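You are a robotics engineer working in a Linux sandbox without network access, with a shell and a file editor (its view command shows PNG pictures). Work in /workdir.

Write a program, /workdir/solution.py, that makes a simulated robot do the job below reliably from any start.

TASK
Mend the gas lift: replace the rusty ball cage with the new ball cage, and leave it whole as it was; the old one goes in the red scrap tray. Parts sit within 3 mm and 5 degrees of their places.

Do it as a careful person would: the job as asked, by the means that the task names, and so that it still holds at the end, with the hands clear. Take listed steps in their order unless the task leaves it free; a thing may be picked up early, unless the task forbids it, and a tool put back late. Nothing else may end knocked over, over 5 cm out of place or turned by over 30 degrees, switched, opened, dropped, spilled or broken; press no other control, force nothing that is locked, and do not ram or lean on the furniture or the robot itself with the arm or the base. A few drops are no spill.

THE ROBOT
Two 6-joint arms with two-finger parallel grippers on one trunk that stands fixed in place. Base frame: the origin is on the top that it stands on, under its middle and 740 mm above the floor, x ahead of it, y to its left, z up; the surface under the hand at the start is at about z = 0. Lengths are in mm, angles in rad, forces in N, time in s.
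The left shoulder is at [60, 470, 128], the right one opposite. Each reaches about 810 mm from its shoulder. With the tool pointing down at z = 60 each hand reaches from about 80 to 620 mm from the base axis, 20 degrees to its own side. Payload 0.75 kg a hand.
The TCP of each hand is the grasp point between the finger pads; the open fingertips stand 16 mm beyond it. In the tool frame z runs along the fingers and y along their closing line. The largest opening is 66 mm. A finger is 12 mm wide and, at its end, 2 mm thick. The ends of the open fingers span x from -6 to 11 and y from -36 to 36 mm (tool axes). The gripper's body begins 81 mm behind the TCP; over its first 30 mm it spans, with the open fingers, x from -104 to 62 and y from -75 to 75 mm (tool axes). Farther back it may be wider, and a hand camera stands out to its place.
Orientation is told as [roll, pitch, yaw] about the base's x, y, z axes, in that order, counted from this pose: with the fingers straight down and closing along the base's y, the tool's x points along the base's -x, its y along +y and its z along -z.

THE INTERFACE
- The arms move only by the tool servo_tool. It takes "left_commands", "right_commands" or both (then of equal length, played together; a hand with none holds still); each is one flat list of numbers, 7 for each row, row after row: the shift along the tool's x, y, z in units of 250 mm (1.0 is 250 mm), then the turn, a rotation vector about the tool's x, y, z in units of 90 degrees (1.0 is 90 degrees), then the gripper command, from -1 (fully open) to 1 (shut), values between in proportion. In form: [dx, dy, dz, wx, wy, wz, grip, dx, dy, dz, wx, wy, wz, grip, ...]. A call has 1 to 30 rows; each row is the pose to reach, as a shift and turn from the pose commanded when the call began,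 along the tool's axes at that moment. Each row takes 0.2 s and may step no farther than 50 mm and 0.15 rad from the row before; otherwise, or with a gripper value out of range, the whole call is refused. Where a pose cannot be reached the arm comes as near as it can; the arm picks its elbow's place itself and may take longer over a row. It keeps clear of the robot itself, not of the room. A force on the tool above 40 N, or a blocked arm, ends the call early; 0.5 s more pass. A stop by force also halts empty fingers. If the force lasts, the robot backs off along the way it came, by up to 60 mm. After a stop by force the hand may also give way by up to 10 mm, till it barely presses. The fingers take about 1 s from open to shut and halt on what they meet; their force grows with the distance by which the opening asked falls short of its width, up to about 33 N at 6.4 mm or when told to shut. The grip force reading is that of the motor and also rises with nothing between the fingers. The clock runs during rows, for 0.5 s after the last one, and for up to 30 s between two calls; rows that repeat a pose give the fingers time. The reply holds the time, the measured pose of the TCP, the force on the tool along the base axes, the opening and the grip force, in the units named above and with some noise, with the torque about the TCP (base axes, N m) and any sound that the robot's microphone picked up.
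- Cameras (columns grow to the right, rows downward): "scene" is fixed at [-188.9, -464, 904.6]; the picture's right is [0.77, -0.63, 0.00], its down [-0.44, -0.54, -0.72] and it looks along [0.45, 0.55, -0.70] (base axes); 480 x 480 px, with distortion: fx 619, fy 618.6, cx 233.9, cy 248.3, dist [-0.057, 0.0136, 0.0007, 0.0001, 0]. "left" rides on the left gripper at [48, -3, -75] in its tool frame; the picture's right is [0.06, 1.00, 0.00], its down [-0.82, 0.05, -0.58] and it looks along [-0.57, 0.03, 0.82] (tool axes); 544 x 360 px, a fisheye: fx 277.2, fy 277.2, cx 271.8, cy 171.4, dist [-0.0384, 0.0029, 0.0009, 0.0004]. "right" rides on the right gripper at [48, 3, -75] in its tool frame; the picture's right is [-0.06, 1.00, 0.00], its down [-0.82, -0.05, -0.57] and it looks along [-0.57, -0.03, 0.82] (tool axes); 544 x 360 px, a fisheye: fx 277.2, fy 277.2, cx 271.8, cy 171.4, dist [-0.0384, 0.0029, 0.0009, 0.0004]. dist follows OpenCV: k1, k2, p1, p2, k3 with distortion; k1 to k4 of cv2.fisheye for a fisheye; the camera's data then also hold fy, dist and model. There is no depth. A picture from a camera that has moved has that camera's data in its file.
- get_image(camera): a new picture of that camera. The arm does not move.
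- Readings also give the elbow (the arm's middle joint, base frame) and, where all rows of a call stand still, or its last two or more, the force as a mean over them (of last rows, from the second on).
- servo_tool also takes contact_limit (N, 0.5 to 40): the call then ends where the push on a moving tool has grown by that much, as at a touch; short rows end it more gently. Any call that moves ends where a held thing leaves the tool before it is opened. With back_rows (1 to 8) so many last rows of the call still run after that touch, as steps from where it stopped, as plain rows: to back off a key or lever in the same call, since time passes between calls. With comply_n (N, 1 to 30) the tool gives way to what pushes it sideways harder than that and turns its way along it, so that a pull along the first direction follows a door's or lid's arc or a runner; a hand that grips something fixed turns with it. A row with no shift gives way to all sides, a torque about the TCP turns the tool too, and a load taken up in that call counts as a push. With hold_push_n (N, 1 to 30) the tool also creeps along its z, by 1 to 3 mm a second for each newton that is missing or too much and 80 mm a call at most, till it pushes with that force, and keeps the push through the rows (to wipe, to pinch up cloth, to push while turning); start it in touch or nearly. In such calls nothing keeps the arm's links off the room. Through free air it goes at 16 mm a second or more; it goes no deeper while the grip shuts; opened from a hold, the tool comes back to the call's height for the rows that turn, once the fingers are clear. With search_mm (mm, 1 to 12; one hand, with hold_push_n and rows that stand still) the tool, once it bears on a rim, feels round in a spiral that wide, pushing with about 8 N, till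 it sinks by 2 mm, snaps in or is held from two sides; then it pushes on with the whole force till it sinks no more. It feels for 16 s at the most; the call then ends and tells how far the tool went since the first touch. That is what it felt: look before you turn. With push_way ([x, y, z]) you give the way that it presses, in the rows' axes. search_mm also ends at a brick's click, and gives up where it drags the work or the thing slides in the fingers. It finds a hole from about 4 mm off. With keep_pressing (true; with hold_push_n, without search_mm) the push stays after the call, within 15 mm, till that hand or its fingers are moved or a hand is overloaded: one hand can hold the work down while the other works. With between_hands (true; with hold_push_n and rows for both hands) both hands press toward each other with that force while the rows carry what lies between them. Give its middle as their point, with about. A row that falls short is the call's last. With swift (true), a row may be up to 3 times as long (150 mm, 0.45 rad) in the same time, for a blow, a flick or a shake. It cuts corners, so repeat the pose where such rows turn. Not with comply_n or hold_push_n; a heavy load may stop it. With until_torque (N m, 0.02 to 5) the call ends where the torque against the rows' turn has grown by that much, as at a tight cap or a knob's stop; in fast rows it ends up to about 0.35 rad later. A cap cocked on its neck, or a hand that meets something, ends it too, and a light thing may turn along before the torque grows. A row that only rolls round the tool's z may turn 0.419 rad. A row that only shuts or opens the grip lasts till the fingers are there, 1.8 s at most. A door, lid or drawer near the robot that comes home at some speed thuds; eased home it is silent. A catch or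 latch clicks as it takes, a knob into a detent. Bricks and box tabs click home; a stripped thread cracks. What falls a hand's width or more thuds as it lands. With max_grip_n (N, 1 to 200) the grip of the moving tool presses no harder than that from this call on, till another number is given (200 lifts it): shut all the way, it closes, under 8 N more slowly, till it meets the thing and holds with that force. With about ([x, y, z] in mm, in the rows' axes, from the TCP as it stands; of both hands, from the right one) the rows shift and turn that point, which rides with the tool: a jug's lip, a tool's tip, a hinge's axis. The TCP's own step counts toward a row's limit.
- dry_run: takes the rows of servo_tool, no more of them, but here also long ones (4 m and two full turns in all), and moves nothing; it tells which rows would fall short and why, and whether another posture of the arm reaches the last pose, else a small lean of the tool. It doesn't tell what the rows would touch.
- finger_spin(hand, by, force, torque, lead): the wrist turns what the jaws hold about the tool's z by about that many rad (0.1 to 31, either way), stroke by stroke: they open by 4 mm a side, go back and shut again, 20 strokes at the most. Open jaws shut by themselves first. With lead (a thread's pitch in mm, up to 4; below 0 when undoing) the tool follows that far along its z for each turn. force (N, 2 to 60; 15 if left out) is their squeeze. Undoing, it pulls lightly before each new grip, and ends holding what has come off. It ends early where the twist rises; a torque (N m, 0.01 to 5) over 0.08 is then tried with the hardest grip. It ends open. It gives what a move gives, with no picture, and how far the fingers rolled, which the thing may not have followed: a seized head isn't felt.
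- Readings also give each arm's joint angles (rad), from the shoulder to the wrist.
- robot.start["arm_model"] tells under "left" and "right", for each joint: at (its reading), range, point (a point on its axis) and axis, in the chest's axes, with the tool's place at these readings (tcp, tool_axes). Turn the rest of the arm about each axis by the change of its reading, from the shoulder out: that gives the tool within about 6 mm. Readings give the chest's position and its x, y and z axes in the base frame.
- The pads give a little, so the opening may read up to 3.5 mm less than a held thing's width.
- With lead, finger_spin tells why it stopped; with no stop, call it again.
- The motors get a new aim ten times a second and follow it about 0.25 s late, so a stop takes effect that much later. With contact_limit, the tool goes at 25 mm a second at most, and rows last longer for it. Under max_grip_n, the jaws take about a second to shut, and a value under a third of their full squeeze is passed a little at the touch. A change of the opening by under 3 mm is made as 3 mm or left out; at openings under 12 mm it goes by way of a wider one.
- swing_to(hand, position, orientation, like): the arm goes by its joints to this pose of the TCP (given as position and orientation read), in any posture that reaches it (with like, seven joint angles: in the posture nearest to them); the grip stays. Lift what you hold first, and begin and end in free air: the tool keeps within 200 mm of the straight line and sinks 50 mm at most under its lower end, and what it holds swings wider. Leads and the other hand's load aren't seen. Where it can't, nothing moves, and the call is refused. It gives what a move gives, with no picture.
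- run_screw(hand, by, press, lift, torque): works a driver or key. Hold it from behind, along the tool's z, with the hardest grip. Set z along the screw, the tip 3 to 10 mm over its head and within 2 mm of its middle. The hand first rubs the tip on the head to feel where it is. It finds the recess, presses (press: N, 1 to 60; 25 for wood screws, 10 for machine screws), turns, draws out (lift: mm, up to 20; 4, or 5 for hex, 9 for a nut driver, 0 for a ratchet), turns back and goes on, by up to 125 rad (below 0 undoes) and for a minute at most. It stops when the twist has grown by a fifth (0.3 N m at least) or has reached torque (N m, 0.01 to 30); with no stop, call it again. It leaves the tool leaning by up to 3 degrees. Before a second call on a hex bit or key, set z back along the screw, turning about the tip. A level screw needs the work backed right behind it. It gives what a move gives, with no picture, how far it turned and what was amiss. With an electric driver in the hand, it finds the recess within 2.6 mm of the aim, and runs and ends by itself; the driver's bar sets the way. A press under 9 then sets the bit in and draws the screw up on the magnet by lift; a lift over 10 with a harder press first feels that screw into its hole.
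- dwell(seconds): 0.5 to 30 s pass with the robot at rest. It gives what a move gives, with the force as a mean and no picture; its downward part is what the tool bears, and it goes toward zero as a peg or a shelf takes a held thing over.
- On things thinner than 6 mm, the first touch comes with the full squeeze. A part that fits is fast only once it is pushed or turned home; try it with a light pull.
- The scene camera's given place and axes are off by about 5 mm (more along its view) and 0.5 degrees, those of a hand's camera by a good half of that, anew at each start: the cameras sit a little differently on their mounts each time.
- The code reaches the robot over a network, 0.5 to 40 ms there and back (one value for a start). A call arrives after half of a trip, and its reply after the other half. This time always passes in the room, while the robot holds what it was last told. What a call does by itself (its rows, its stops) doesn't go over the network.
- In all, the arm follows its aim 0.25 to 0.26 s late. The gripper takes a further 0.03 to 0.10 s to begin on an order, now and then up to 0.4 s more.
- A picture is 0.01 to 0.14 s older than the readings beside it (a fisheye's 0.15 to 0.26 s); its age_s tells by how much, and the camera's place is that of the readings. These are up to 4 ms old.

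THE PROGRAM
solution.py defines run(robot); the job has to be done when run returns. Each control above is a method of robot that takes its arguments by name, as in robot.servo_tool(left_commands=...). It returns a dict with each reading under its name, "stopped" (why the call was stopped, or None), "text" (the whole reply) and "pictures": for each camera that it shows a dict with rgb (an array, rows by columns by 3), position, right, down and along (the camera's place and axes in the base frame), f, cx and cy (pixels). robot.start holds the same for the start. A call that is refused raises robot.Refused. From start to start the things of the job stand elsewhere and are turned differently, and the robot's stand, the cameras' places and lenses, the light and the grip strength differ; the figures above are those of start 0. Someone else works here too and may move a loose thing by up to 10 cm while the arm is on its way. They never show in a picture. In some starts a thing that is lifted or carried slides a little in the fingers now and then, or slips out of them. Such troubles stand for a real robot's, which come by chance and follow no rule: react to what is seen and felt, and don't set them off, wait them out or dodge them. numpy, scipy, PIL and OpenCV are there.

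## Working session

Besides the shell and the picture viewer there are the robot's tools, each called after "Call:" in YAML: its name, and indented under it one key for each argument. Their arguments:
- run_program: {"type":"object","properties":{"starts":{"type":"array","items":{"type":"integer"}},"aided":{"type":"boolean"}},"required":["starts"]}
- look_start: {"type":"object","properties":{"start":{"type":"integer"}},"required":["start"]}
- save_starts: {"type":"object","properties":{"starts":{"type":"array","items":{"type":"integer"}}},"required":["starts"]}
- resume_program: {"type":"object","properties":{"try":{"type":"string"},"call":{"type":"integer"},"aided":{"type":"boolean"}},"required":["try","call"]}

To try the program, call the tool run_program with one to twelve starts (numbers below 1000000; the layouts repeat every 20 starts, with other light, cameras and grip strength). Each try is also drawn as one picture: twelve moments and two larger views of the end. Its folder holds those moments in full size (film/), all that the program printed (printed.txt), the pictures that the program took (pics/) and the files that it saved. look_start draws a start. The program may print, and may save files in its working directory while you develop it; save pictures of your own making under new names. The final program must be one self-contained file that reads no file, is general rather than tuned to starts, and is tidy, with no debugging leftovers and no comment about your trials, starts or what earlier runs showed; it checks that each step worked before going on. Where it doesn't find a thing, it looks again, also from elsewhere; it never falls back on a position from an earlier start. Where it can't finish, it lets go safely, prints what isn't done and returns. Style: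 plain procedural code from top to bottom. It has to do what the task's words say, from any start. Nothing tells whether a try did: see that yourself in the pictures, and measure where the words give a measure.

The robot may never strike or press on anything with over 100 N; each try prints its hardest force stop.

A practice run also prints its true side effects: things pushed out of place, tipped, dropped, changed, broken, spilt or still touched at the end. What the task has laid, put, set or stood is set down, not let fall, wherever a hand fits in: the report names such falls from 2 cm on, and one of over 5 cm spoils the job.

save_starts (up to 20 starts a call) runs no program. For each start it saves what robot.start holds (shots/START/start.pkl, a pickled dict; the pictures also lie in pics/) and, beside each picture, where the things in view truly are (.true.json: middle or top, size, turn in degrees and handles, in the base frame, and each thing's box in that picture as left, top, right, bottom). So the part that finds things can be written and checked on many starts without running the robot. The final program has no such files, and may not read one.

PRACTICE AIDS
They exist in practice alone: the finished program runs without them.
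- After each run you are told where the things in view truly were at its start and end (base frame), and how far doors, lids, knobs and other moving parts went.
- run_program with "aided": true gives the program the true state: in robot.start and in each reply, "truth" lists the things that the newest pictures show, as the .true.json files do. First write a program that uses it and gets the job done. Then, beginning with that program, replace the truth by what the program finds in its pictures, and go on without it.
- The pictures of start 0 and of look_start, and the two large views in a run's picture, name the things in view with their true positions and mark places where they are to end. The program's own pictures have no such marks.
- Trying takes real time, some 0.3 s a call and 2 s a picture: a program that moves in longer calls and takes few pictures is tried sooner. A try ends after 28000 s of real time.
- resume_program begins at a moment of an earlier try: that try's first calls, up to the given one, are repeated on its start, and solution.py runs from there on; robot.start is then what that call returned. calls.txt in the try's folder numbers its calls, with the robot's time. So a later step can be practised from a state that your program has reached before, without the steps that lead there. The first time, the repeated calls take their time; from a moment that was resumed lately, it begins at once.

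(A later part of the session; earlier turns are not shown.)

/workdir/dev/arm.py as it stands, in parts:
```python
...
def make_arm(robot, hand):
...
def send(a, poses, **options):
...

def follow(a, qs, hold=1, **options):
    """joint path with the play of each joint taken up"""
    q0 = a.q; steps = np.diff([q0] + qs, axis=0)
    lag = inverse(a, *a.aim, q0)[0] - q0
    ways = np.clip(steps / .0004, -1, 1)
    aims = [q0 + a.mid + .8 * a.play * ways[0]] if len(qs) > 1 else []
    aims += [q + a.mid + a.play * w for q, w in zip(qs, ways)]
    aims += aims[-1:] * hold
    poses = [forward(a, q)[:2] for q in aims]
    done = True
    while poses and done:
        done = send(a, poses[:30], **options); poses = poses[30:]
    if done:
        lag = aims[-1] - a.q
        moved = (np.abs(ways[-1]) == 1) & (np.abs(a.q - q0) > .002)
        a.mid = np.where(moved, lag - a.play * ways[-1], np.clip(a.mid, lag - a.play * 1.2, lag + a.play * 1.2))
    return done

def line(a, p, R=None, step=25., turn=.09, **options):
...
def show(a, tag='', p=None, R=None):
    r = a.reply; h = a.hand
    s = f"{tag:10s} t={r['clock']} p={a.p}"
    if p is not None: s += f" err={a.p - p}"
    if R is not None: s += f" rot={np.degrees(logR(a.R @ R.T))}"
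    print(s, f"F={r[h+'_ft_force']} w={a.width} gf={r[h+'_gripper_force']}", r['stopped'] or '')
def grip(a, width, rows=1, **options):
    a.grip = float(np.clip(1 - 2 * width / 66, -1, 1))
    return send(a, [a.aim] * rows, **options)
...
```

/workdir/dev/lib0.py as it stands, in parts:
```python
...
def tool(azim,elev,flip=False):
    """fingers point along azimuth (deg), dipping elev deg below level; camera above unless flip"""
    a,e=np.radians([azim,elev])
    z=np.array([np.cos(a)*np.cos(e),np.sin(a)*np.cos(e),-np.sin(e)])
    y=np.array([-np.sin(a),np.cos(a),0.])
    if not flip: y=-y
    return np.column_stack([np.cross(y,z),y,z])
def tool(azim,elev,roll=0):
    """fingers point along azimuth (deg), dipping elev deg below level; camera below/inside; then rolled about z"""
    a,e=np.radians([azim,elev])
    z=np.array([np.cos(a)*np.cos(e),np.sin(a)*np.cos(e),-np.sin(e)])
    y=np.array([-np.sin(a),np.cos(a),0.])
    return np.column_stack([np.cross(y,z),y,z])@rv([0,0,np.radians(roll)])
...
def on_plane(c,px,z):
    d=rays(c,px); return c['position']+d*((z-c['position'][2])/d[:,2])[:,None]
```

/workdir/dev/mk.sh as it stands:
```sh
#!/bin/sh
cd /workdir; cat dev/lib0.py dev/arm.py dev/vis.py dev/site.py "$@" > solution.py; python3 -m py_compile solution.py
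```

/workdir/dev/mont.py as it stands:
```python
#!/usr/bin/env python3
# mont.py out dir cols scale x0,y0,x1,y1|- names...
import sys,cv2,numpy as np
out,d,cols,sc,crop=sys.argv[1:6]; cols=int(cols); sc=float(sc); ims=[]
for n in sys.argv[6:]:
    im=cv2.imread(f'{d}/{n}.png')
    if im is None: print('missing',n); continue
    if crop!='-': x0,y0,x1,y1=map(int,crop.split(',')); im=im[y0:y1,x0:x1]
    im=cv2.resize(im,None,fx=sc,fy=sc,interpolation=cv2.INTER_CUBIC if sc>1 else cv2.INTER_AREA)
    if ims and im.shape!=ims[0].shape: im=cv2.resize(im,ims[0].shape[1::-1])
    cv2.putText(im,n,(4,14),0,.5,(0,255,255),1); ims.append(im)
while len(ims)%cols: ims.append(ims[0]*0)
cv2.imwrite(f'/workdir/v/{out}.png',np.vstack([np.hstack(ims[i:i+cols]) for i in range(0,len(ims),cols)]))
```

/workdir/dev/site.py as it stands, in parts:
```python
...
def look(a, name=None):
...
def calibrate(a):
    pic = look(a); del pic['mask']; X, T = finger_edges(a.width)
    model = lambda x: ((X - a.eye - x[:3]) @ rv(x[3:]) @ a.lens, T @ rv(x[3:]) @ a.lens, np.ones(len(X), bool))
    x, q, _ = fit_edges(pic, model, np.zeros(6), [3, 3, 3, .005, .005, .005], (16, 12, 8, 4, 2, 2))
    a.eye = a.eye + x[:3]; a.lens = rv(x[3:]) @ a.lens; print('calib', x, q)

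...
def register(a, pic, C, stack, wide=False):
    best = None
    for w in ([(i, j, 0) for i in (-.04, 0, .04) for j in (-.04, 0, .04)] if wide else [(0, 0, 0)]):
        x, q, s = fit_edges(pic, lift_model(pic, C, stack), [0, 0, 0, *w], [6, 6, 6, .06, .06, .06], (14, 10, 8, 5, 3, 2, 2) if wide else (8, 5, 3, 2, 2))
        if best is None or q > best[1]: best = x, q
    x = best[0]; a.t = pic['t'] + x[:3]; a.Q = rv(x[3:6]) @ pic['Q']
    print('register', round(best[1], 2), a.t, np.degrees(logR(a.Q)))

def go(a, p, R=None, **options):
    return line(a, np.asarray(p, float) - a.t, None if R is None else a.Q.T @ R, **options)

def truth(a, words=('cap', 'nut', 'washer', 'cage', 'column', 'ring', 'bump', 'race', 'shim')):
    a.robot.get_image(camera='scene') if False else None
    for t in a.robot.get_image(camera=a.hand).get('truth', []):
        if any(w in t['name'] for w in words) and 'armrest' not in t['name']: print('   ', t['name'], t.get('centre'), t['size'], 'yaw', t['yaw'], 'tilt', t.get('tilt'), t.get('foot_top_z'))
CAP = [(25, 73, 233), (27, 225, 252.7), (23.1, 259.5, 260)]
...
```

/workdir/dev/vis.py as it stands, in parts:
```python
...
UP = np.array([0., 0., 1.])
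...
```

Call:
run_program:
  starts: [0]
  aided: true

```text
start 0: the program ran to its end; ended at 36 s after 36 calls; force stops 0; side effects: none; picture: runs/006_start0/film.png
truly, at the start (base frame, mm): new ball cage middle [167.0, 12.0, 22.0], turned -90.0 degrees; outer column middle [287.0, -157.0, 153.0], turned -90.0 degrees; column end cap middle [287.0, -157.0, 243.0], turned -90.0 degrees; red scrap tray top [313.0, -16.0, 4.0], turned -108.0 degrees; arm pad middle [342.0, 378.0, 37.0], turned -90.0 degrees; pad plate middle [420.0, 378.0, 21.0], turned -90.0 degrees; armrest leaflet middle [566.0, 533.0, 133.0], turned -90.0 degrees; armrest column middle [367.0, 764.0, 105.0], turned -90.0 degrees; height trigger middle [227.0, 738.0, 31.0], turned -90.0 degrees; post collar middle [292.0, 778.0, 24.0], turned -90.0 degrees
truly, at the end (base frame, mm): new ball cage middle [167.0, 12.0, 22.0], turned -90.0 degrees; outer column middle [287.0, -157.0, 153.0], turned -90.0 degrees; brass washer middle [287.0, -157.0, 235.0], turned -90.0 degrees; retaining clip middle [287.0, -157.0, 243.0], turned -90.0 degrees; column end cap middle [330.0, -382.0, 18.0], turned -123.0 degrees; red scrap tray top [313.0, -16.0, 4.0], turned -108.0 degrees; scrap tray middle [313.0, -16.0, 14.0], turned -108.0 degrees; arm pad middle [342.0, 378.0, 37.0], turned -90.0 degrees; pad plate middle [420.0, 378.0, 21.0], turned -90.0 degrees; armrest leaflet middle [566.0, 533.0, 133.0], turned -90.0 degrees; armrest column middle [367.0, 764.0, 105.0], turned -90.0 degrees; gas lift leaflet middle [556.0, 63.0, 133.0], turned -90.0 degrees; height trigger middle [227.0, 738.0, 31.0], turned -90.0 degrees; post collar middle [292.0, 778.0, 24.0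], turned -90.0 degrees
calib [ 1.73 -3.01 -2.21  0.    0.    0.  ] 0.9821428571428571
register 0.86 [-0.99  0.62  1.66] [ 0.49 -1.26 -0.27]
register 0.83 [-1.64  1.48  1.4 ] [ 0.53 -1.3  -0.16]
down       t=8.7 p=[ 289.1 -158.8  250.1] F=[7.8, 8.7, 4.3] w=65.9 gf=0.1 
register 0.76 [-1.29  1.85  1.46] [ 0.51 -1.36  0.01]
grip       t=10.4 p=[ 288.6 -158.4  249.9] F=[6.4, 8.1, 4.4] w=52.5 gf=32.8 
pull       t=11.2 p=[ 288.4 -158.5  251.2] F=[-0.3, -0.7, -10.2] w=52.5 gf=33.3 
pull       t=11.9 p=[ 288.3 -158.5  258.9] F=[-0.9, -0.5, -4.7] w=52.5 gf=32.7 
pull       t=12.6 p=[ 288.4 -158.7  265.7] F=[-1.8, -2.4, -5.6] w=52.5 gf=32.8 
pull       t=13.4 p=[ 288.  -159.1  272.3] F=[-1.6, -2.4, -5.5] w=52.5 gf=33.0 
pull       t=14.1 p=[ 287.7 -159.7  278.7] F=[-2.2, -3.9, -5.5] w=52.5 gf=33.3 
pull       t=14.8 p=[ 287.4 -160.1  285.5] F=[-3.8, -4.4, -5.5] w=52.5 gf=33.2 
pull       t=15.6 p=[ 287.1 -160.2  291.1] F=[-3.7, -5.6, -6.8] w=52.5 gf=33.4 
pull       t=16.3 p=[ 286.2 -161.2  297.9] F=[-4.7, -6.5, -5.5] w=52.5 gf=33.1 
    new ball cage [167.0, 12.0, 22.0] [24.0, 24.0, 6.0] yaw -90.0 tilt 0 [19.0, 25.0]
    outer column [287.0, -157.0, 153.0] [50.0, 50.0, 160.0] yaw -90.0 tilt 0 [73.0, 233.0]
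    column end cap [285.0, -160.0, 291.0] [54.0, 54.0, 35.0] yaw -90.0 tilt 2 [272.0, 309.0]
set        t=25.7 p=[ 332.  -381.9   24.5] F=[-2.4, 0.6, 22.6] w=52.5 gf=32.5 
    new ball cage [167.0, 12.0, 22.0] [24.0, 24.0, 6.0] yaw -90.0 tilt 0 [19.0, 25.0]
    outer column [287.0, -157.0, 153.0] [50.0, 50.0, 160.0] yaw -90.0 tilt 0 [73.0, 233.0]
    column end cap [330.0, -382.0, 18.0] [54.0, 54.0, 35.0] yaw -123.0 tilt 0 [0.0, 35.0]
    new ball cage [167.0, 12.0, 22.0] [24.0, 24.0, 6.0] yaw -90.0 tilt 0 [19.0, 25.0]
    outer column [287.0, -157.0, 153.0] [50.0, 50.0, 160.0] yaw -90.0 tilt 0 [73.0, 233.0]
    column end cap [330.0, -382.0, 18.0] [54.0, 54.0, 35.0] yaw -123.0 tilt 0 [0.0, 35.0]
register 0.76 [-2.15 -0.19  1.14] [ 0.65 -1.56 -0.15]
register 0.69 [-4.22 -2.39 12.26] [ 1.39 -2.   -0.77]
    new ball cage [167.0, 12.0, 22.0] [24.0, 24.0, 6.0] yaw -90.0 tilt 0 [19.0, 25.0]
    outer column [287.0, -157.0, 153.0] [50.0, 50.0, 160.0] yaw -90.0 tilt 0 [73.0, 233.0]
    brass washer [287.0, -157.0, 235.0] [28.0, 28.0, 4.0] yaw -90.0 tilt 0 [233.0, 237.0]
    column end cap [330.0, -382.0, 18.0] [54.0, 54.0, 35.0] yaw -123.0 tilt 0 [0.0, 35.0]
```

```bash
cd /workdir; d=$(ls -d runs/*|tail -1); head -14 $d/printed.txt; dev/mont.py a $d 4 1.5 150,0,420,230 a1 a2 a3 a4 a5 a6 a7 a8
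```

```text
calib [ 1.73 -3.01 -2.21  0.    0.    0.  ] 0.9821428571428571
register 0.86 [-0.99  0.62  1.66] [ 0.49 -1.26 -0.27]
register 0.83 [-1.64  1.48  1.4 ] [ 0.53 -1.3  -0.16]
down       t=8.7 p=[ 289.1 -158.8  250.1] F=[7.8, 8.7, 4.3] w=65.9 gf=0.1 
register 0.76 [-1.29  1.85  1.46] [ 0.51 -1.36  0.01]
grip       t=10.4 p=[ 288.6 -158.4  249.9] F=[6.4, 8.1, 4.4] w=52.5 gf=32.8 
pull       t=11.2 p=[ 288.4 -158.5  251.2] F=[-0.3, -0.7, -10.2] w=52.5 gf=33.3 
pull       t=11.9 p=[ 288.3 -158.5  258.9] F=[-0.9, -0.5, -4.7] w=52.5 gf=32.7 
pull       t=12.6 p=[ 288.4 -158.7  265.7] F=[-1.8, -2.4, -5.6] w=52.5 gf=32.8 
pull       t=13.4 p=[ 288.  -159.1  272.3] F=[-1.6, -2.4, -5.5] w=52.5 gf=33.0 
pull       t=14.1 p=[ 287.7 -159.7  278.7] F=[-2.2, -3.9, -5.5] w=52.5 gf=33.3 
pull       t=14.8 p=[ 287.4 -160.1  285.5] F=[-3.8, -4.4, -5.5] w=52.5 gf=33.2 
pull       t=15.6 p=[ 287.1 -160.2  291.1] F=[-3.7, -5.6, -6.8] w=52.5 gf=33.4 
pull       t=16.3 p=[ 286.2 -161.2  297.9] F=[-4.7, -6.5, -5.5] w=52.5 gf=33.1 
```

View /workdir/v/a.png

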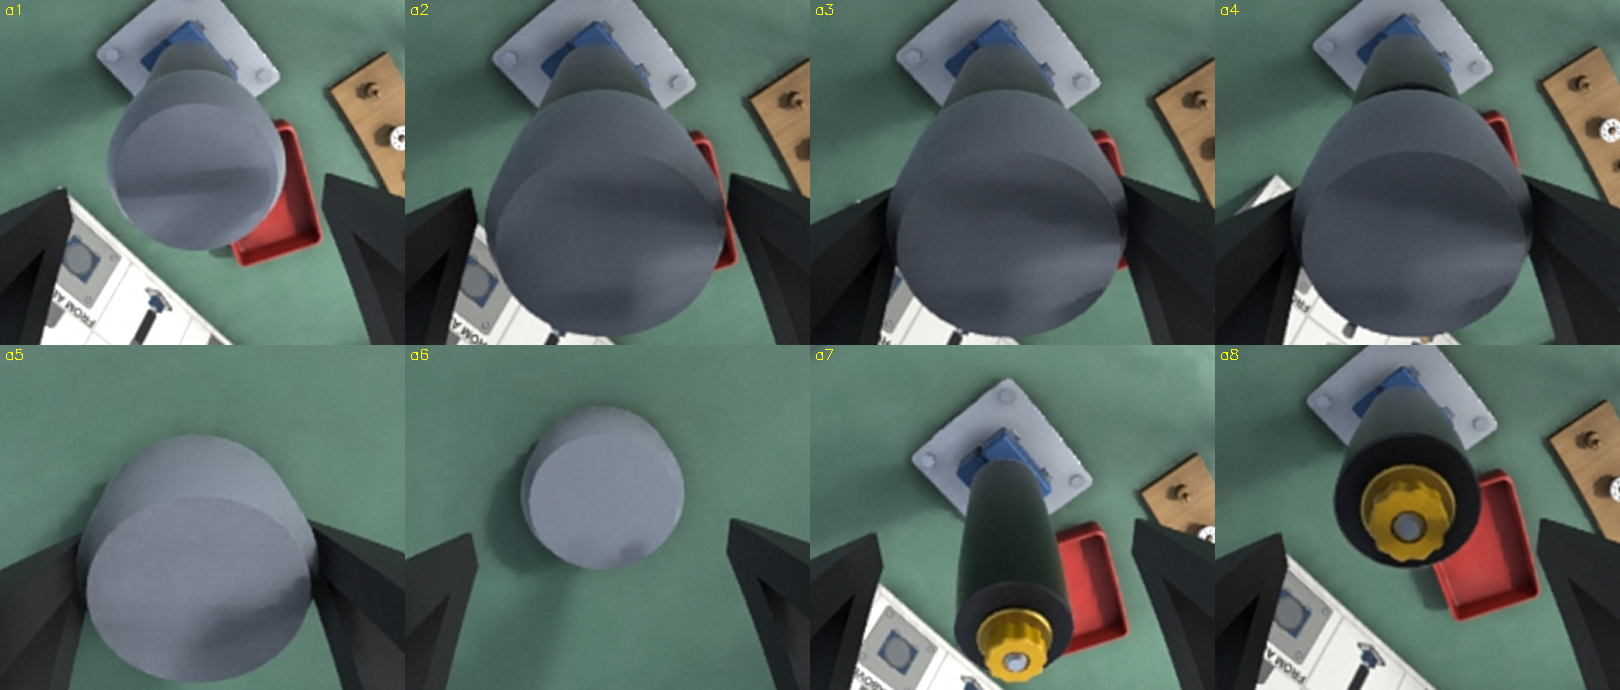

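```bash
cd /workdir; cat >> dev/site.py <<'EOF'
def save(*arms):
    pickle.dump([{k: v for k, v in vars(a).items() if k not in ('robot', 'reply')} for a in arms], open('state.pkl', 'wb'))
def load(robot, path):
    out = []
    for d in pickle.load(open(f'/workdir/runs/{path}/state.pkl', 'rb')):
        a = SimpleNamespace(**d); a.robot = robot; out.append(a)
    return out
EOF
cat > dev/e5.py <<'EOF'
def run(robot):
    a=make_arm(robot,'right'); b=make_arm(robot,'left'); C=np.array([287,-157,0.]); R=tool(54,90)
    line(a,[250,-400,250],tool(20,90)); calibrate(a)
    line(b,[300,300,300],tool(-30,90)); calibrate(b)
    go(b,[250,50,330],tool(-65,40))
    go(b,C+[-28,85,290],tool(-71,60)); register(b,look(b,'b0'),C,CAP,True)
    go(b,C+[-60,180,290],tool(-71,60))
    go(a,C+[-35,-50,310],R); register(a,look(a,'a0'),C,CAP,True)
    go(a,C+[0,0,290],R); register(a,look(a,'a1'),C,CAP)
    go(a,C+[0,0,252],R,step=8)
    grip(a,0)
    go(a,C+[0,0,310],R,step=6)
    go(a,[330,-380,300],tool(20,90)); go(a,[330,-380,50],tool(20,90))
    go(a,[330,-380,26],tool(20,90),step=4); show(a,'set')
    grip(a,66); go(a,[330,-380,80],tool(20,90))
    go(a,[300,-330,300],tool(30,90))
    go(b,C+[-8,24,265],tool(-71,50)); look(b,'b1'); truth(b)
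    go(b,C+[-12,36,260],tool(-71,30)); look(b,'b2'); truth(b)
    go(b,C+[-60,180,300],tool(-71,40))
    go(a,C+[-30,-42,280],R); look(a,'a7')
    go(a,C+[0,0,270],R); look(a,'a8')
    go(a,C+[0,0,255],R); look(a,'a9'); truth(a)
    save(a,b)
EOF
dev/mk.sh dev/e5.py
```

```text
(no output)
```

Call:
run_program:
  starts: [0]
  aided: true

```text
start 0: the program ran to its end; ended at 50 s after 35 calls; force stops 0; side effects: none; picture: runs/007_start0/film.png
truly, at the start (base frame, mm): new ball cage middle [167.0, 12.0, 22.0], turned -90.0 degrees; outer column middle [287.0, -157.0, 153.0], turned -90.0 degrees; column end cap middle [287.0, -157.0, 243.0], turned -90.0 degrees; red scrap tray top [313.0, -16.0, 4.0], turned -108.0 degrees; arm pad middle [342.0, 378.0, 37.0], turned -90.0 degrees; pad plate middle [420.0, 378.0, 21.0], turned -90.0 degrees; armrest leaflet middle [566.0, 533.0, 133.0], turned -90.0 degrees; armrest column middle [367.0, 764.0, 105.0], turned -90.0 degrees; height trigger middle [227.0, 738.0, 31.0], turned -90.0 degrees; post collar middle [292.0, 778.0, 24.0], turned -90.0 degrees
truly, at the end (base frame, mm): new ball cage middle [167.0, 12.0, 22.0], turned -90.0 degrees; outer column middle [287.0, -157.0, 153.0], turned -90.0 degrees; brass washer middle [287.0, -157.0, 235.0], turned -90.0 degrees; retaining clip middle [287.0, -157.0, 243.0], turned -90.0 degrees; column end cap middle [331.0, -382.0, 18.0], turned -122.0 degrees; red scrap tray top [313.0, -16.0, 4.0], turned -108.0 degrees; scrap tray middle [313.0, -16.0, 14.0], turned -108.0 degrees; gas lift leaflet middle [556.0, 63.0, 133.0], turned -90.0 degrees; arm pad middle [342.0, 378.0, 37.0], turned -90.0 degrees
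calib [ 1.75 -3.01 -2.05  0.    0.    0.  ] 0.9553571428571429
calib [-1.77 -1.13 -0.95 -0.    0.   -0.  ] 0.9285714285714286
register 0.31 [10.28 -7.66 10.14] [5.91 2.09 0.66]
register 0.83 [-1.55  0.52  1.61] [ 0.5  -1.36 -0.25]
register 0.83 [-1.49  1.33  0.77] [ 0.55 -1.38 -0.26]
set        t=31.7 p=[ 331.8 -382.3   26.7] F=[-0.7, -1.9, 13.5] w=52.5 gf=33.1 
    new ball cage [167.0, 12.0, 22.0] [24.0, 24.0, 6.0] yaw -90.0 tilt 0 [19.0, 25.0]
    outer column [287.0, -157.0, 153.0] [50.0, 50.0, 160.0] yaw -90.0 tilt 0 [73.0, 233.0]
    brass washer [287.0, -157.0, 235.0] [28.0, 28.0, 4.0] yaw -90.0 tilt 0 [233.0, 237.0]
    column end cap [331.0, -382.0, 18.0] [54.0, 54.0, 35.0] yaw -122.0 tilt 0 [0.0, 35.0]
    new ball cage [167.0, 12.0, 22.0] [24.0, 24.0, 6.0] yaw -90.0 tilt 0 [19.0, 25.0]
    outer column [287.0, -157.0, 153.0] [50.0, 50.0, 160.0] yaw -90.0 tilt 0 [73.0, 233.0]
    brass washer [287.0, -157.0, 235.0] [28.0, 28.0, 4.0] yaw -90.0 tilt 0 [233.0, 237.0]
    column end cap [331.0, -382.0, 18.0] [54.0, 54.0, 35.0] yaw -122.0 tilt 0 [0.0, 35.0]
    new ball cage [167.0, 12.0, 22.0] [24.0, 24.0, 6.0] yaw -90.0 tilt 0 [19.0, 25.0]
    outer column [287.0, -157.0, 153.0] [50.0, 50.0, 160.0] yaw -90.0 tilt 0 [73.0, 233.0]
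    brass washer [287.0, -157.0, 235.0] [28.0, 28.0, 4.0] yaw -90.0 tilt 0 [233.0, 237.0]
    column end cap [331.0, -382.0, 18.0] [54.0, 54.0, 35.0] yaw -122.0 tilt 0 [0.0, 35.0]
```

```bash
cd /workdir; d=$(ls -d runs/*|tail -1); tail -1 $d/calls.txt;  dev/mont.py a $d 4 2.2 190,20,370,260 b1 b2 a8 a9
```

```text
35 49.6 s get_image
```

View /workdir/v/a.png

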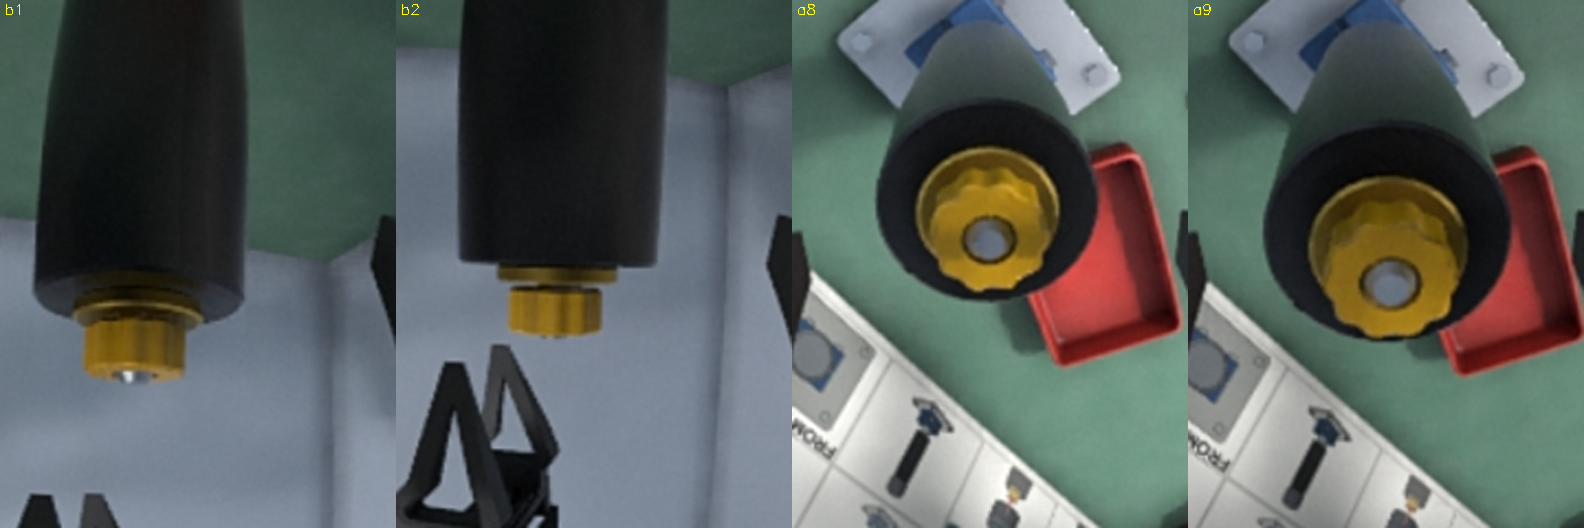

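```bash
cd /workdir; cat > dev/e6.py <<'EOF'
def tip(C,z,R): return C+UP*z-R@[2.5,0,16]
def run(robot):
    a,b=load(robot,'007_start0'); C=np.array([287,-157,0.]); R=tool(54,90)
    grip(a,36); go(a,tip(C,240,R),R); show(a,'at'); look(a,'c0')
    grip(a,0); show(a,'grip'); look(a,'c1')
    for dz in range(12):
        send(a,[(a.aim[0]+UP*4,a.aim[1])]); show(a,'pull')
        t=a.reply['text']
        if 'sound' in t or a.reply['stopped']: print([l for l in t.split('\n') if 'sound' in l])
        if a.force[2]<-28 or a.p[2]>275: break
    look(a,'c2'); look(b,'c3')
    for t in robot.get_image(camera='scene')['truth']:
        if 'clip' in t['name'] or 'brass' in t['name']: print(t)
    save(a,b)
EOF
dev/mk.sh dev/e6.py
```

```text
(no output)
```

Call:
resume_program:
  try: "007_start0"
  call: 35
  aided: true

```text
start 0: the program ran to its end; ended at 58 s after 15 calls; force stops 0; side effects: lift clip is still touched; picture: runs/008_start0/film.png
truly, at the start (base frame, mm): new ball cage middle [167.0, 12.0, 22.0], turned -90.0 degrees; outer column middle [287.0, -157.0, 153.0], turned -90.0 degrees; column end cap middle [287.0, -157.0, 243.0], turned -90.0 degrees; red scrap tray top [313.0, -16.0, 4.0], turned -108.0 degrees; arm pad middle [342.0, 378.0, 37.0], turned -90.0 degrees; pad plate middle [420.0, 378.0, 21.0], turned -90.0 degrees; armrest leaflet middle [566.0, 533.0, 133.0], turned -90.0 degrees; armrest column middle [367.0, 764.0, 105.0], turned -90.0 degrees; height trigger middle [227.0, 738.0, 31.0], turned -90.0 degrees; post collar middle [292.0, 778.0, 24.0], turned -90.0 degrees
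truly, at the end (base frame, mm): new ball cage middle [167.0, 12.0, 22.0], turned -90.0 degrees; outer column middle [287.0, -157.0, 153.0], turned -90.0 degrees; brass washer middle [287.0, -157.0, 235.0], turned -90.0 degrees; retaining clip middle [287.0, -156.0, 267.0], turned -91.0 degrees; column end cap middle [331.0, -382.0, 18.0], turned -122.0 degrees; red scrap tray top [313.0, -16.0, 4.0], turned -108.0 degrees; scrap tray middle [313.0, -16.0, 14.0], turned -108.0 degrees; gas lift leaflet middle [556.0, 63.0, 133.0], turned -90.0 degrees; arm pad middle [342.0, 378.0, 37.0], turned -90.0 degrees
at         t=51.6 p=[ 290.8 -157.4  255.5] F=[-5.4, -6.7, -4.9] w=35.9 gf=0.0 
grip       t=52.8 p=[ 289.7 -156.6  255.8] F=[-6.5, -7.6, -0.6] w=20.4 gf=33.0 
pull       t=53.6 p=[ 289.7 -156.4  255.8] F=[-6.0, -8.6, -5.3] w=20.4 gf=33.6 
pull       t=54.3 p=[ 289.8 -156.3  255.9] F=[-6.5, -9.1, -9.9] w=20.4 gf=33.1 
pull       t=55.0 p=[ 289.9 -156.2  255.9] F=[-7.1, -10.9, -16.6] w=20.4 gf=32.6 
pull       t=55.8 p=[ 290.1 -156.   263.9] F=[-4.1, -6.0, -6.5] w=20.4 gf=32.8 
pull       t=56.5 p=[ 290.7 -155.1  270. ] F=[-2.9, -4.4, -5.2] w=20.4 gf=33.1 
pull       t=57.2 p=[ 290.4 -155.1  274.9] F=[-3.2, -4.5, -6.1] w=20.4 gf=33.1 
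pull       t=58.0 p=[ 290.1 -155.7  280. ] F=[-3.8, -4.9, -5.7] w=20.4 gf=32.8 
{'name': 'brass washer', 'centre': [287.0, -157.0, 235.0], 'size': [28.0, 28.0, 4.0], 'yaw': -90.0, 'tilt': 0, 'foot_top_z': [233.0, 237.0]}
{'name': 'retaining clip', 'centre': [287.0, -156.0, 267.0], 'size': [22.0, 22.0, 10.0], 'yaw': -91.0, 'tilt': 1, 'foot_top_z': [262.0, 273.0]}
```

```bash
cd /workdir; d=$(ls -d runs/*|tail -1); echo $d; tail -1 $d/calls.txt;  dev/mont.py a $d 4 2 190,20,370,260 c0 c1 c2 c3
```

```text
runs/008_start0
50 58.1 s get_image
```

View /workdir/v/a.png

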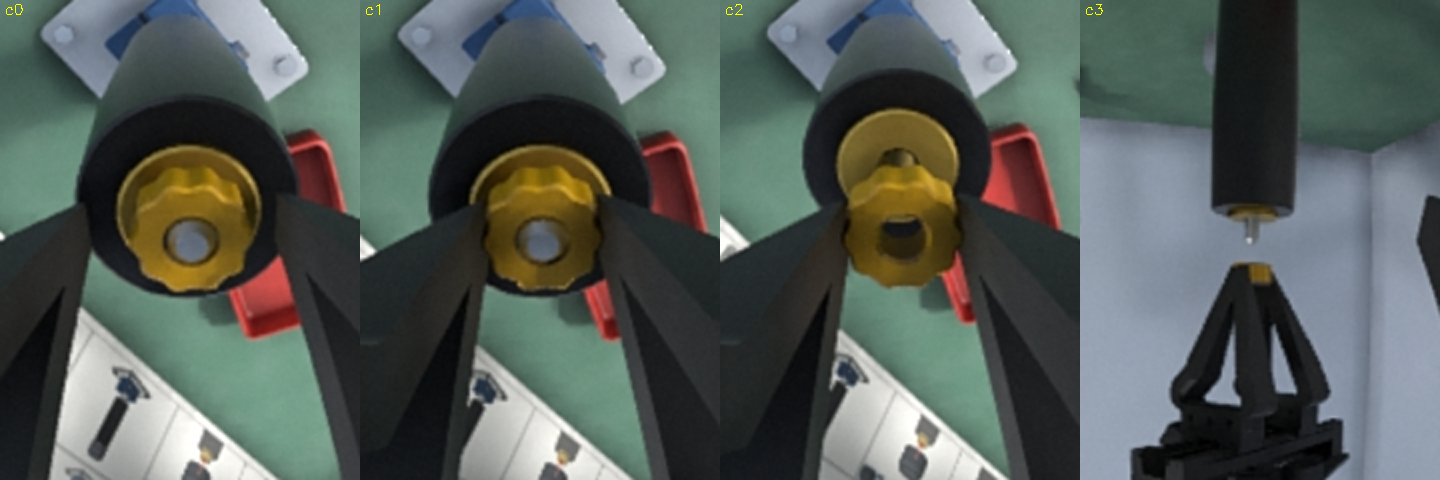

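```bash
cd /workdir
python3 - <<'EOF'
import re
s=open('/workdir/dev/arm.py').read()
s=s.replace("def follow(a, qs, hold=1, **options):","def follow(a, qs, hold=1, free=True, **options):").replace("    if done:\n        lag = aims","    if done and free:\n        lag = aims")
open('/workdir/dev/arm.py','w').write(s)
s=open('/workdir/dev/site.py').read()
s=s.replace("""    a.robot.get_image(camera='scene') if False else None
    for t in a.robot.get_image(camera=a.hand).get('truth', []):""","""    for t in a.robot.get_image(camera='scene').get('truth', []):""").replace("('cap', 'nut',","('cap', 'clip', 'nut',")
s+='''
def tip(C,z,R): return C+UP*z-R@[2.5,0,16]
def tipz(a): return (a.p+a.t+a.Q@a.R@[2.5,0,16])
'''
open('/workdir/dev/site.py','w').write(s)
EOF
cat > dev/e7.py <<'EOF'
def run(robot):
    a,b=load(robot,'008_start0'); C=np.array([287,-157,0.]); R=tool(54,90); R2=tool(20,90)
    P=np.array([270,-330,0.]); go(a,tip(P,270,R2),R2); go(a,tip(P,12,R2),R2); look(a,'d0')
    for z in (8,4,0,-3,-6):
        go(a,tip(P,z,R2),R2,step=2,free=False); show(a,f'z{z}'); print(tipz(a))
    grip(a,36); go(a,tip(P,40,R2),R2); look(a,'d1'); go(a,tip(P,270,R2),R2)
    go(a,tip(C,262,R),R); look(a,'d2'); go(a,tip(C,242,R),R,step=5); look(a,'d3')
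    for z in (237,235,233,231,229):
        go(a,tip(C,z,R),R,step=2,free=False); show(a,f'z{z}'); print(tipz(a))
    look(b,'d4')
    line(a,a.p+UP*.3,free=False); show(a,'ease'); grip(a,0); show(a,'grip'); look(a,'d5')
    go(a,tip(C,262,R),R,step=3); look(a,'d6'); look(b,'d7'); show(a,'up')
    P=np.array([250,-390,0.]); go(a,tip(P,270,R2),R2); go(a,tip(P,12,R2),R2); look(a,'d8')
    for z in (4,0,-3,-6):
        go(a,tip(P,z,R2),R2,step=2,free=False); show(a,f'z{z}'); print(tipz(a))
    grip(a,40); go(a,tip(P,40,R2),R2); look(a,'d9'); go(a,tip(P,270,R2),R2)
    grip(a,66); R3=tool(54,60)
    go(a,C+UP*200-R3[:,2]*90,R3); look(a,'d10')
    go(a,C+UP*200-R3[:,2]*8,R3,step=10); look(a,'d11'); show(a,'at col')
    grip(a,0); show(a,'grip'); look(a,'d12'); save(a,b)
    p=a.p
    for dz in (5,20,60,120,160,195):
        line(a,p+UP*dz,a.Q.T@R3,step=8,free=False); show(a,f'lift{dz}',p+UP*dz,a.Q.T@R3)
    look(a,'d13'); look(b,'d14'); truth(a); save(a,b)
EOF
dev/mk.sh dev/e7.py
```

```text
(no output)
```

Call:
resume_program:
  try: "008_start0"
  call: 50
  aided: true

```text
start 0: the program ran to its end; ended at 130 s after 55 calls; force stops 2, the hardest at 45 N; side effects: lift column is still touched; picture: runs/009_start0/film.png
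truly, at the start (base frame, mm): new ball cage middle [167.0, 12.0, 22.0], turned -90.0 degrees; outer column middle [287.0, -157.0, 153.0], turned -90.0 degrees; column end cap middle [287.0, -157.0, 243.0], turned -90.0 degrees; red scrap tray top [313.0, -16.0, 4.0], turned -108.0 degrees; arm pad middle [342.0, 378.0, 37.0], turned -90.0 degrees; pad plate middle [420.0, 378.0, 21.0], turned -90.0 degrees; armrest leaflet middle [566.0, 533.0, 133.0], turned -90.0 degrees; armrest column middle [367.0, 764.0, 105.0], turned -90.0 degrees; height trigger middle [227.0, 738.0, 31.0], turned -90.0 degrees; post collar middle [292.0, 778.0, 24.0], turned -90.0 degrees
truly, at the end (base frame, mm): rubber bumper middle [287.0, -157.0, 206.0], turned -89.0 degrees; bearing race middle [287.0, -157.0, 214.0], turned -89.0 degrees; new ball cage middle [167.0, 12.0, 22.0], turned -90.0 degrees; bearing race middle [287.0, -157.0, 224.0], turned -89.0 degrees; fibre washer middle [287.0, -157.0, 228.0], turned -89.0 degrees; outer column middle [288.0, -157.0, 345.0], turned -89.0 degrees; brass washer middle [252.0, -390.0, 2.0], turned -124.0 degrees; retaining clip middle [272.0, -328.0, 5.0], turned -135.0 degrees; column end cap middle [331.0, -382.0, 18.0], turned -122.0 degrees; rusty ball cage middle [287.0, -157.0, 219.0], turned -89.0 degrees; red scrap tray top [313.0, -16.0, 4.0], turned -108.0 degrees; scrap tray middle [313.0, -16.0, 14.0], turned -108.0 degrees; gas lift leaflet middle [556.0, 63.0, 133.0], turned -90.0 degrees; arm pad middle [342.0, 378.0, 37.0], turned -90.0 degrees
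 -0.5] w=26.3 gf=32.7 
up         t=92.5 p=[ 290.4 -155.8  277.7] F=[-4.8, -7.6, -5.9] w=26.3 gf=32.8 
z4         t=100.3 p=[ 253.6 -390.9   19. ] F=[-0.2, 1.3, 4.0] w=26.3 gf=33.2 
[ 249.69 -390.46    3.78]
z0         t=101.6 p=[ 254.1 -390.2   17.8] F=[-4.4, -1.9, 20.4] w=26.3 gf=33.2 
[ 250.24 -389.74    2.57]
z-3        t=103.1 p=[ 254.7 -390.    16.3] F=[-5.9, -0.1, 28.9] w=26.3 gf=33.1 
[ 251.   -389.44    1.04]
z-6        t=104.9 p=[ 255.4 -389.9   16.4] F=[0.5, -1.1, 9.2] w=26.3 gf=33.0 stopped in row 6 (right hand): the force on the tool passed its limit at 45 N (the readings are from after the stop); the commanded pose is now the measured one
[ 251.78 -389.36    1.13]
at col     t=117.4 p=[ 287.  -160.6  207.5] F=[-0.2, -0.1, 3.7] w=65.9 gf=0.0 
grip       t=118.9 p=[ 287.6 -160.5  206.5] F=[-1.3, -0.8, 8.9] w=48.5 gf=33.1 
lift5      t=119.9 p=[ 287.1 -161.2  208.7] err=[-0.5 -0.7 -2.8] rot=[-0.4   0.18  0.05] F=[-5.0, -7.0, -7.3] w=48.5 gf=33.5 
lift20     t=121.4 p=[ 287.3 -161.6  225.1] err=[-0.3 -1.1 -1.4] rot=[-0.27  0.27 -0.15] F=[2.8, 5.1, -9.5] w=48.5 gf=32.8 
lift60     t=123.5 p=[ 287.1 -161.7  265.2] err=[-0.5 -1.2 -1.3] rot=[-0.31  0.12 -0.  ] F=[-3.7, -5.0, -9.4] w=48.5 gf=32.6 
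lift120    t=126.1 p=[ 287.5 -160.9  323.6] err=[-0.1 -0.4 -2.9] rot=[-0.5   0.25  0.23] F=[-4.8, -7.0, -10.2] w=48.5 gf=32.5 
lift160    t=128.2 p=[ 287.5 -160.6  364.2] err=[-0.1 -0.1 -2.3] rot=[-0.62  0.09 -0.17] F=[-3.3, -6.7, -11.2] w=48.5 gf=32.2 
lift195    t=130.1 p=[ 287.7 -160.2  399. ] err=[ 0.1  0.3 -2.5] rot=[-0.4   0.18  0.34] F=[-5.0, -5.5, -12.3] w=48.5 gf=32.3 
    rubber bumper [287.0, -157.0, 206.0] [22.0, 22.0, 12.0] yaw -89.0 tilt 0 [200.0, 212.0]
    bearing race [287.0, -157.0, 214.0] [26.0, 26.0, 4.0] yaw -89.0 tilt 0 [212.0, 216.0]
    new ball cage [167.0, 12.0, 22.0] [24.0, 24.0, 6.0] yaw -90.0 tilt 0 [19.0, 25.0]
    bearing race [287.0, -157.0, 224.0] [26.0, 26.0, 4.0] yaw -89.0 tilt 0 [222.0, 226.0]
    fibre washer [287.0, -157.0, 228.0] [24.0, 24.0, 4.0] yaw -89.0 tilt 0 [226.0, 229.0]
    outer column [288.0, -157.0, 345.0] [50.0, 50.0, 160.0] yaw -89.0 tilt 1 [265.0, 426.0]
    brass washer [252.0, -390.0, 2.0] [28.0, 28.0, 4.0] yaw -124.0 tilt 0 [0.0, 4.0]
    retaining clip [272.0, -328.0, 5.0] [22.0, 22.0, 10.0] yaw -135.0 tilt 0 [0.0, 10.0]
    column end cap [331.0, -382.0, 18.0] [54.0, 54.0, 35.0] yaw -122.0 tilt 0 [0.0, 35.0]
    rusty ball cage [287.0, -157.0, 219.0] [24.0, 24.0, 6.0] yaw -89.0 tilt 0 [216.0, 222.0]
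```

```bash
cd /workdir; d=$(ls -d runs/*|tail -1); echo $d; tail -1 $d/calls.txt; head -12 $d/printed.txt; dev/mont.py a $d 7 1.3 180,0,380,260 d0 d1 d2 d3 d4 d5 d6 d7 d8 d9 d10 d12 d13 d14
```

```text
runs/009_start0
105 130.3 s get_image
z8         t=65.4 p=[ 274.  -329.7   22.5] F=[1.3, -0.2, 4.5] w=20.4 gf=33.0 
[ 270.15 -329.27    7.27]
z4         t=66.7 p=[ 274.  -329.4   18.9] F=[0.7, 0.0, 4.4] w=20.4 gf=32.8 
[ 270.07 -328.85    3.68]
z0         t=68.0 p=[ 274.  -329.5   17.8] F=[-3.3, -2.9, 22.7] w=20.4 gf=33.1 
[ 270.14 -329.06    2.57]
z-3        t=69.6 p=[ 275.9 -328.    16.3] F=[-2.3, -1.6, 23.3] w=19.6 gf=32.8 
[ 272.15 -327.37    1.05]
z-6        t=71.4 p=[ 275.9 -328.    16.4] F=[-3.5, -2.2, 0.8] w=19.6 gf=32.9 stopped in row 6 (right hand): the force on the tool passed its limit at 43 N (the readings are from after the stop); the commanded pose is now the measured one
[ 272.18 -327.36    1.14]
z237       t=82.7 p=[ 290.6 -155.8  251.1] F=[0.6, 0.0, 3.1] w=35.5 gf=0.0 
[ 287.72 -156.59  235.87]
```

View /workdir/v/a.png

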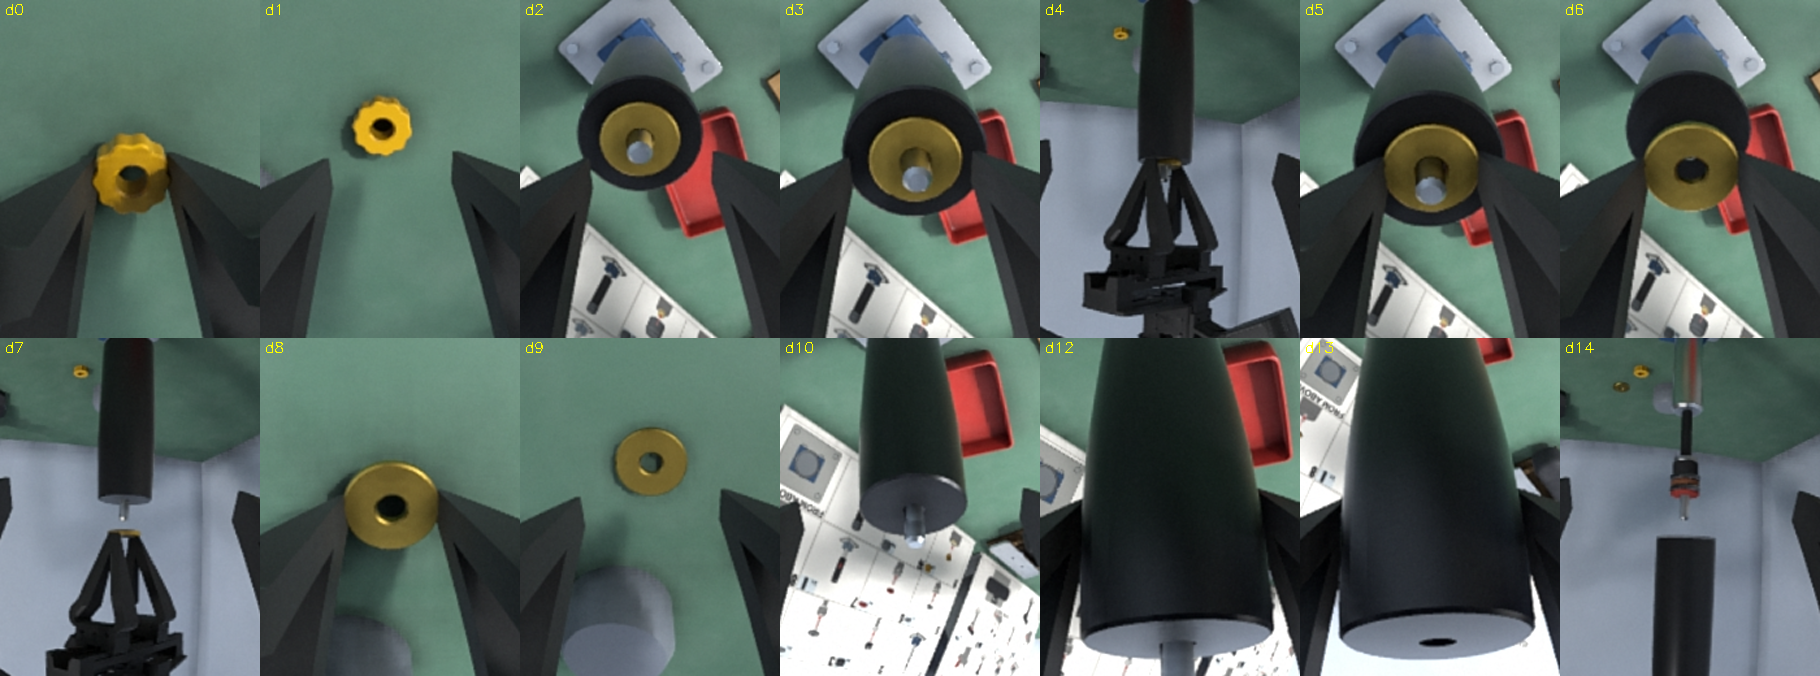

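```bash
cd /workdir
cat > dev/e8.py <<'EOF'
def run(robot):
    a,b=load(robot,'009_start0'); C=np.array([287,-157,0.]); R=tool(54,90); R2=tool(20,90)
    b.Q=np.eye(3); b.t=np.zeros(3)
    go(b,C+[-20,60,230],tool(-71,25)); look(b,'e0')
    line(a,a.p+UP*20)
    go(b,C+[-16,48,230],tool(-71,5)); look(b,'e1')
    go(b,C+[-60,180,300],tool(-71,40))
    P=np.array([480,-390,0.]); R3=tool(11,60)
    go(a,P+UP*410-R3[:,2]*8,R3); go(a,P+UP*145-R3[:,2]*8,R3); look(a,'e2'); show(a,'above')
    go(a,P+UP*135-R3[:,2]*8,R3,step=3); show(a,'above')
    go(a,P+UP*120-R3[:,2]*8,R3,step=2,contact_limit=6); show(a,'set'); truth(a,['outer'])
    grip(a,66); line(a,a.p-R3[:,2]*60+UP*30); look(a,'e3'); truth(a,['outer'])
    go(a,[350,-330,300],tool(30,90))
    go(a,C+[-30,-42,280],R); look(a,'e4'); grip(a,36)
    go(a,tip(C,255,R),R); look(a,'e5'); go(a,tip(C,236,R),R,step=5); look(a,'e6'); 
    go(b,C+[-25,75,215],tool(-71,30)); look(b,'e7')
    go(b,C+[-20,60,140],tool(-71,35)); look(b,'e8')
    go(b,C+[-25,75,225],tool(-71,30))
    save(a,b)
EOF
dev/mk.sh dev/e8.py; python3 -c "
import sys; sys.path.insert(0,'dev')
from lib0 import *
c=pickle.load(open('shots/3/start.pkl','rb'))['pictures']['scene']; print(on_plane(c,[[253,148],[360,200],[200,185]],0))
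c=pickle.load(open('shots/4/start.pkl','rb'))['pictures']['scene']; print(on_plane(c,[[195,123],[330,165],[140,180]],0))
"
```

```text
[[ 649.26 -650.22    0.  ]
 [ 297.15 -646.24    0.  ]
 [ 650.53 -429.37    0.  ]]
[[ 650.47 -562.07    0.  ]
 [ 248.04 -571.24    0.  ]
 [ 673.84 -304.24    0.  ]]
```

Call:
resume_program:
  try: "009_start0"
  call: 105
  aided: true

```text
start 0: the program ran to its end; ended at 166 s after 29 calls; force stops 2, the hardest at 45 N; side effects: none; picture: runs/010_start0/film.png
truly, at the start (base frame, mm): new ball cage middle [167.0, 12.0, 22.0], turned -90.0 degrees; outer column middle [287.0, -157.0, 153.0], turned -90.0 degrees; column end cap middle [287.0, -157.0, 243.0], turned -90.0 degrees; red scrap tray top [313.0, -16.0, 4.0], turned -108.0 degrees; arm pad middle [342.0, 378.0, 37.0], turned -90.0 degrees; pad plate middle [420.0, 378.0, 21.0], turned -90.0 degrees; armrest leaflet middle [566.0, 533.0, 133.0], turned -90.0 degrees; armrest column middle [367.0, 764.0, 105.0], turned -90.0 degrees; height trigger middle [227.0, 738.0, 31.0], turned -90.0 degrees; post collar middle [292.0, 778.0, 24.0], turned -90.0 degrees
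truly, at the end (base frame, mm): rubber bumper middle [287.0, -157.0, 206.0], turned -89.0 degrees; bearing race middle [287.0, -157.0, 214.0], turned -89.0 degrees; new ball cage middle [167.0, 12.0, 22.0], turned -90.0 degrees; bearing race middle [287.0, -157.0, 224.0], turned -89.0 degrees; fibre washer middle [287.0, -157.0, 228.0], turned -89.0 degrees; outer column middle [481.0, -391.0, 80.0], turned -131.0 degrees; brass washer middle [252.0, -390.0, 2.0], turned -124.0 degrees; retaining clip middle [272.0, -328.0, 5.0], turned -135.0 degrees; column end cap middle [331.0, -382.0, 18.0], turned -122.0 degrees; rusty ball cage middle [287.0, -157.0, 219.0], turned -89.0 degrees; red scrap tray top [313.0, -16.0, 4.0], turned -108.0 degrees; scrap tray middle [313.0, -16.0, 14.0], turned -108.0 degrees; gas lift leaflet middle [556.0, 63.0, 133.0], turned -90.0 degrees
above      t=144.0 p=[ 476.  -389.3  150.4] F=[0.3, 0.2, 1.7] w=48.5 gf=32.6 
above      t=145.8 p=[ 477.6 -393.   140.8] F=[0.1, 1.1, 1.0] w=48.5 gf=32.1 
set        t=148.2 p=[ 478.7 -391.2  134.4] F=[-2.6, -0.8, -1.1] w=48.5 gf=32.2 stopped in row 9 (right hand): the force on the tool changed by as much as was asked; the commanded pose now lies on the row's line, as far along as the tool got
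    outer column [480.0, -390.0, 80.0] [50.0, 50.0, 160.0] yaw -131.0 tilt 1 [0.0, 161.0]
    outer column [481.0, -391.0, 80.0] [50.0, 50.0, 160.0] yaw -131.0 tilt 0 [0.0, 160.0]
```

```bash
cd /workdir; d=$(ls -d runs/*|tail -1); echo $d; tail -1 $d/calls.txt; dev/mont.py a $d 4 2 190,0,370,250 e0 e1 e3 e4 e5 e6 e7 e8
```

```text
runs/010_start0
134 166.1 s servo_tool
```

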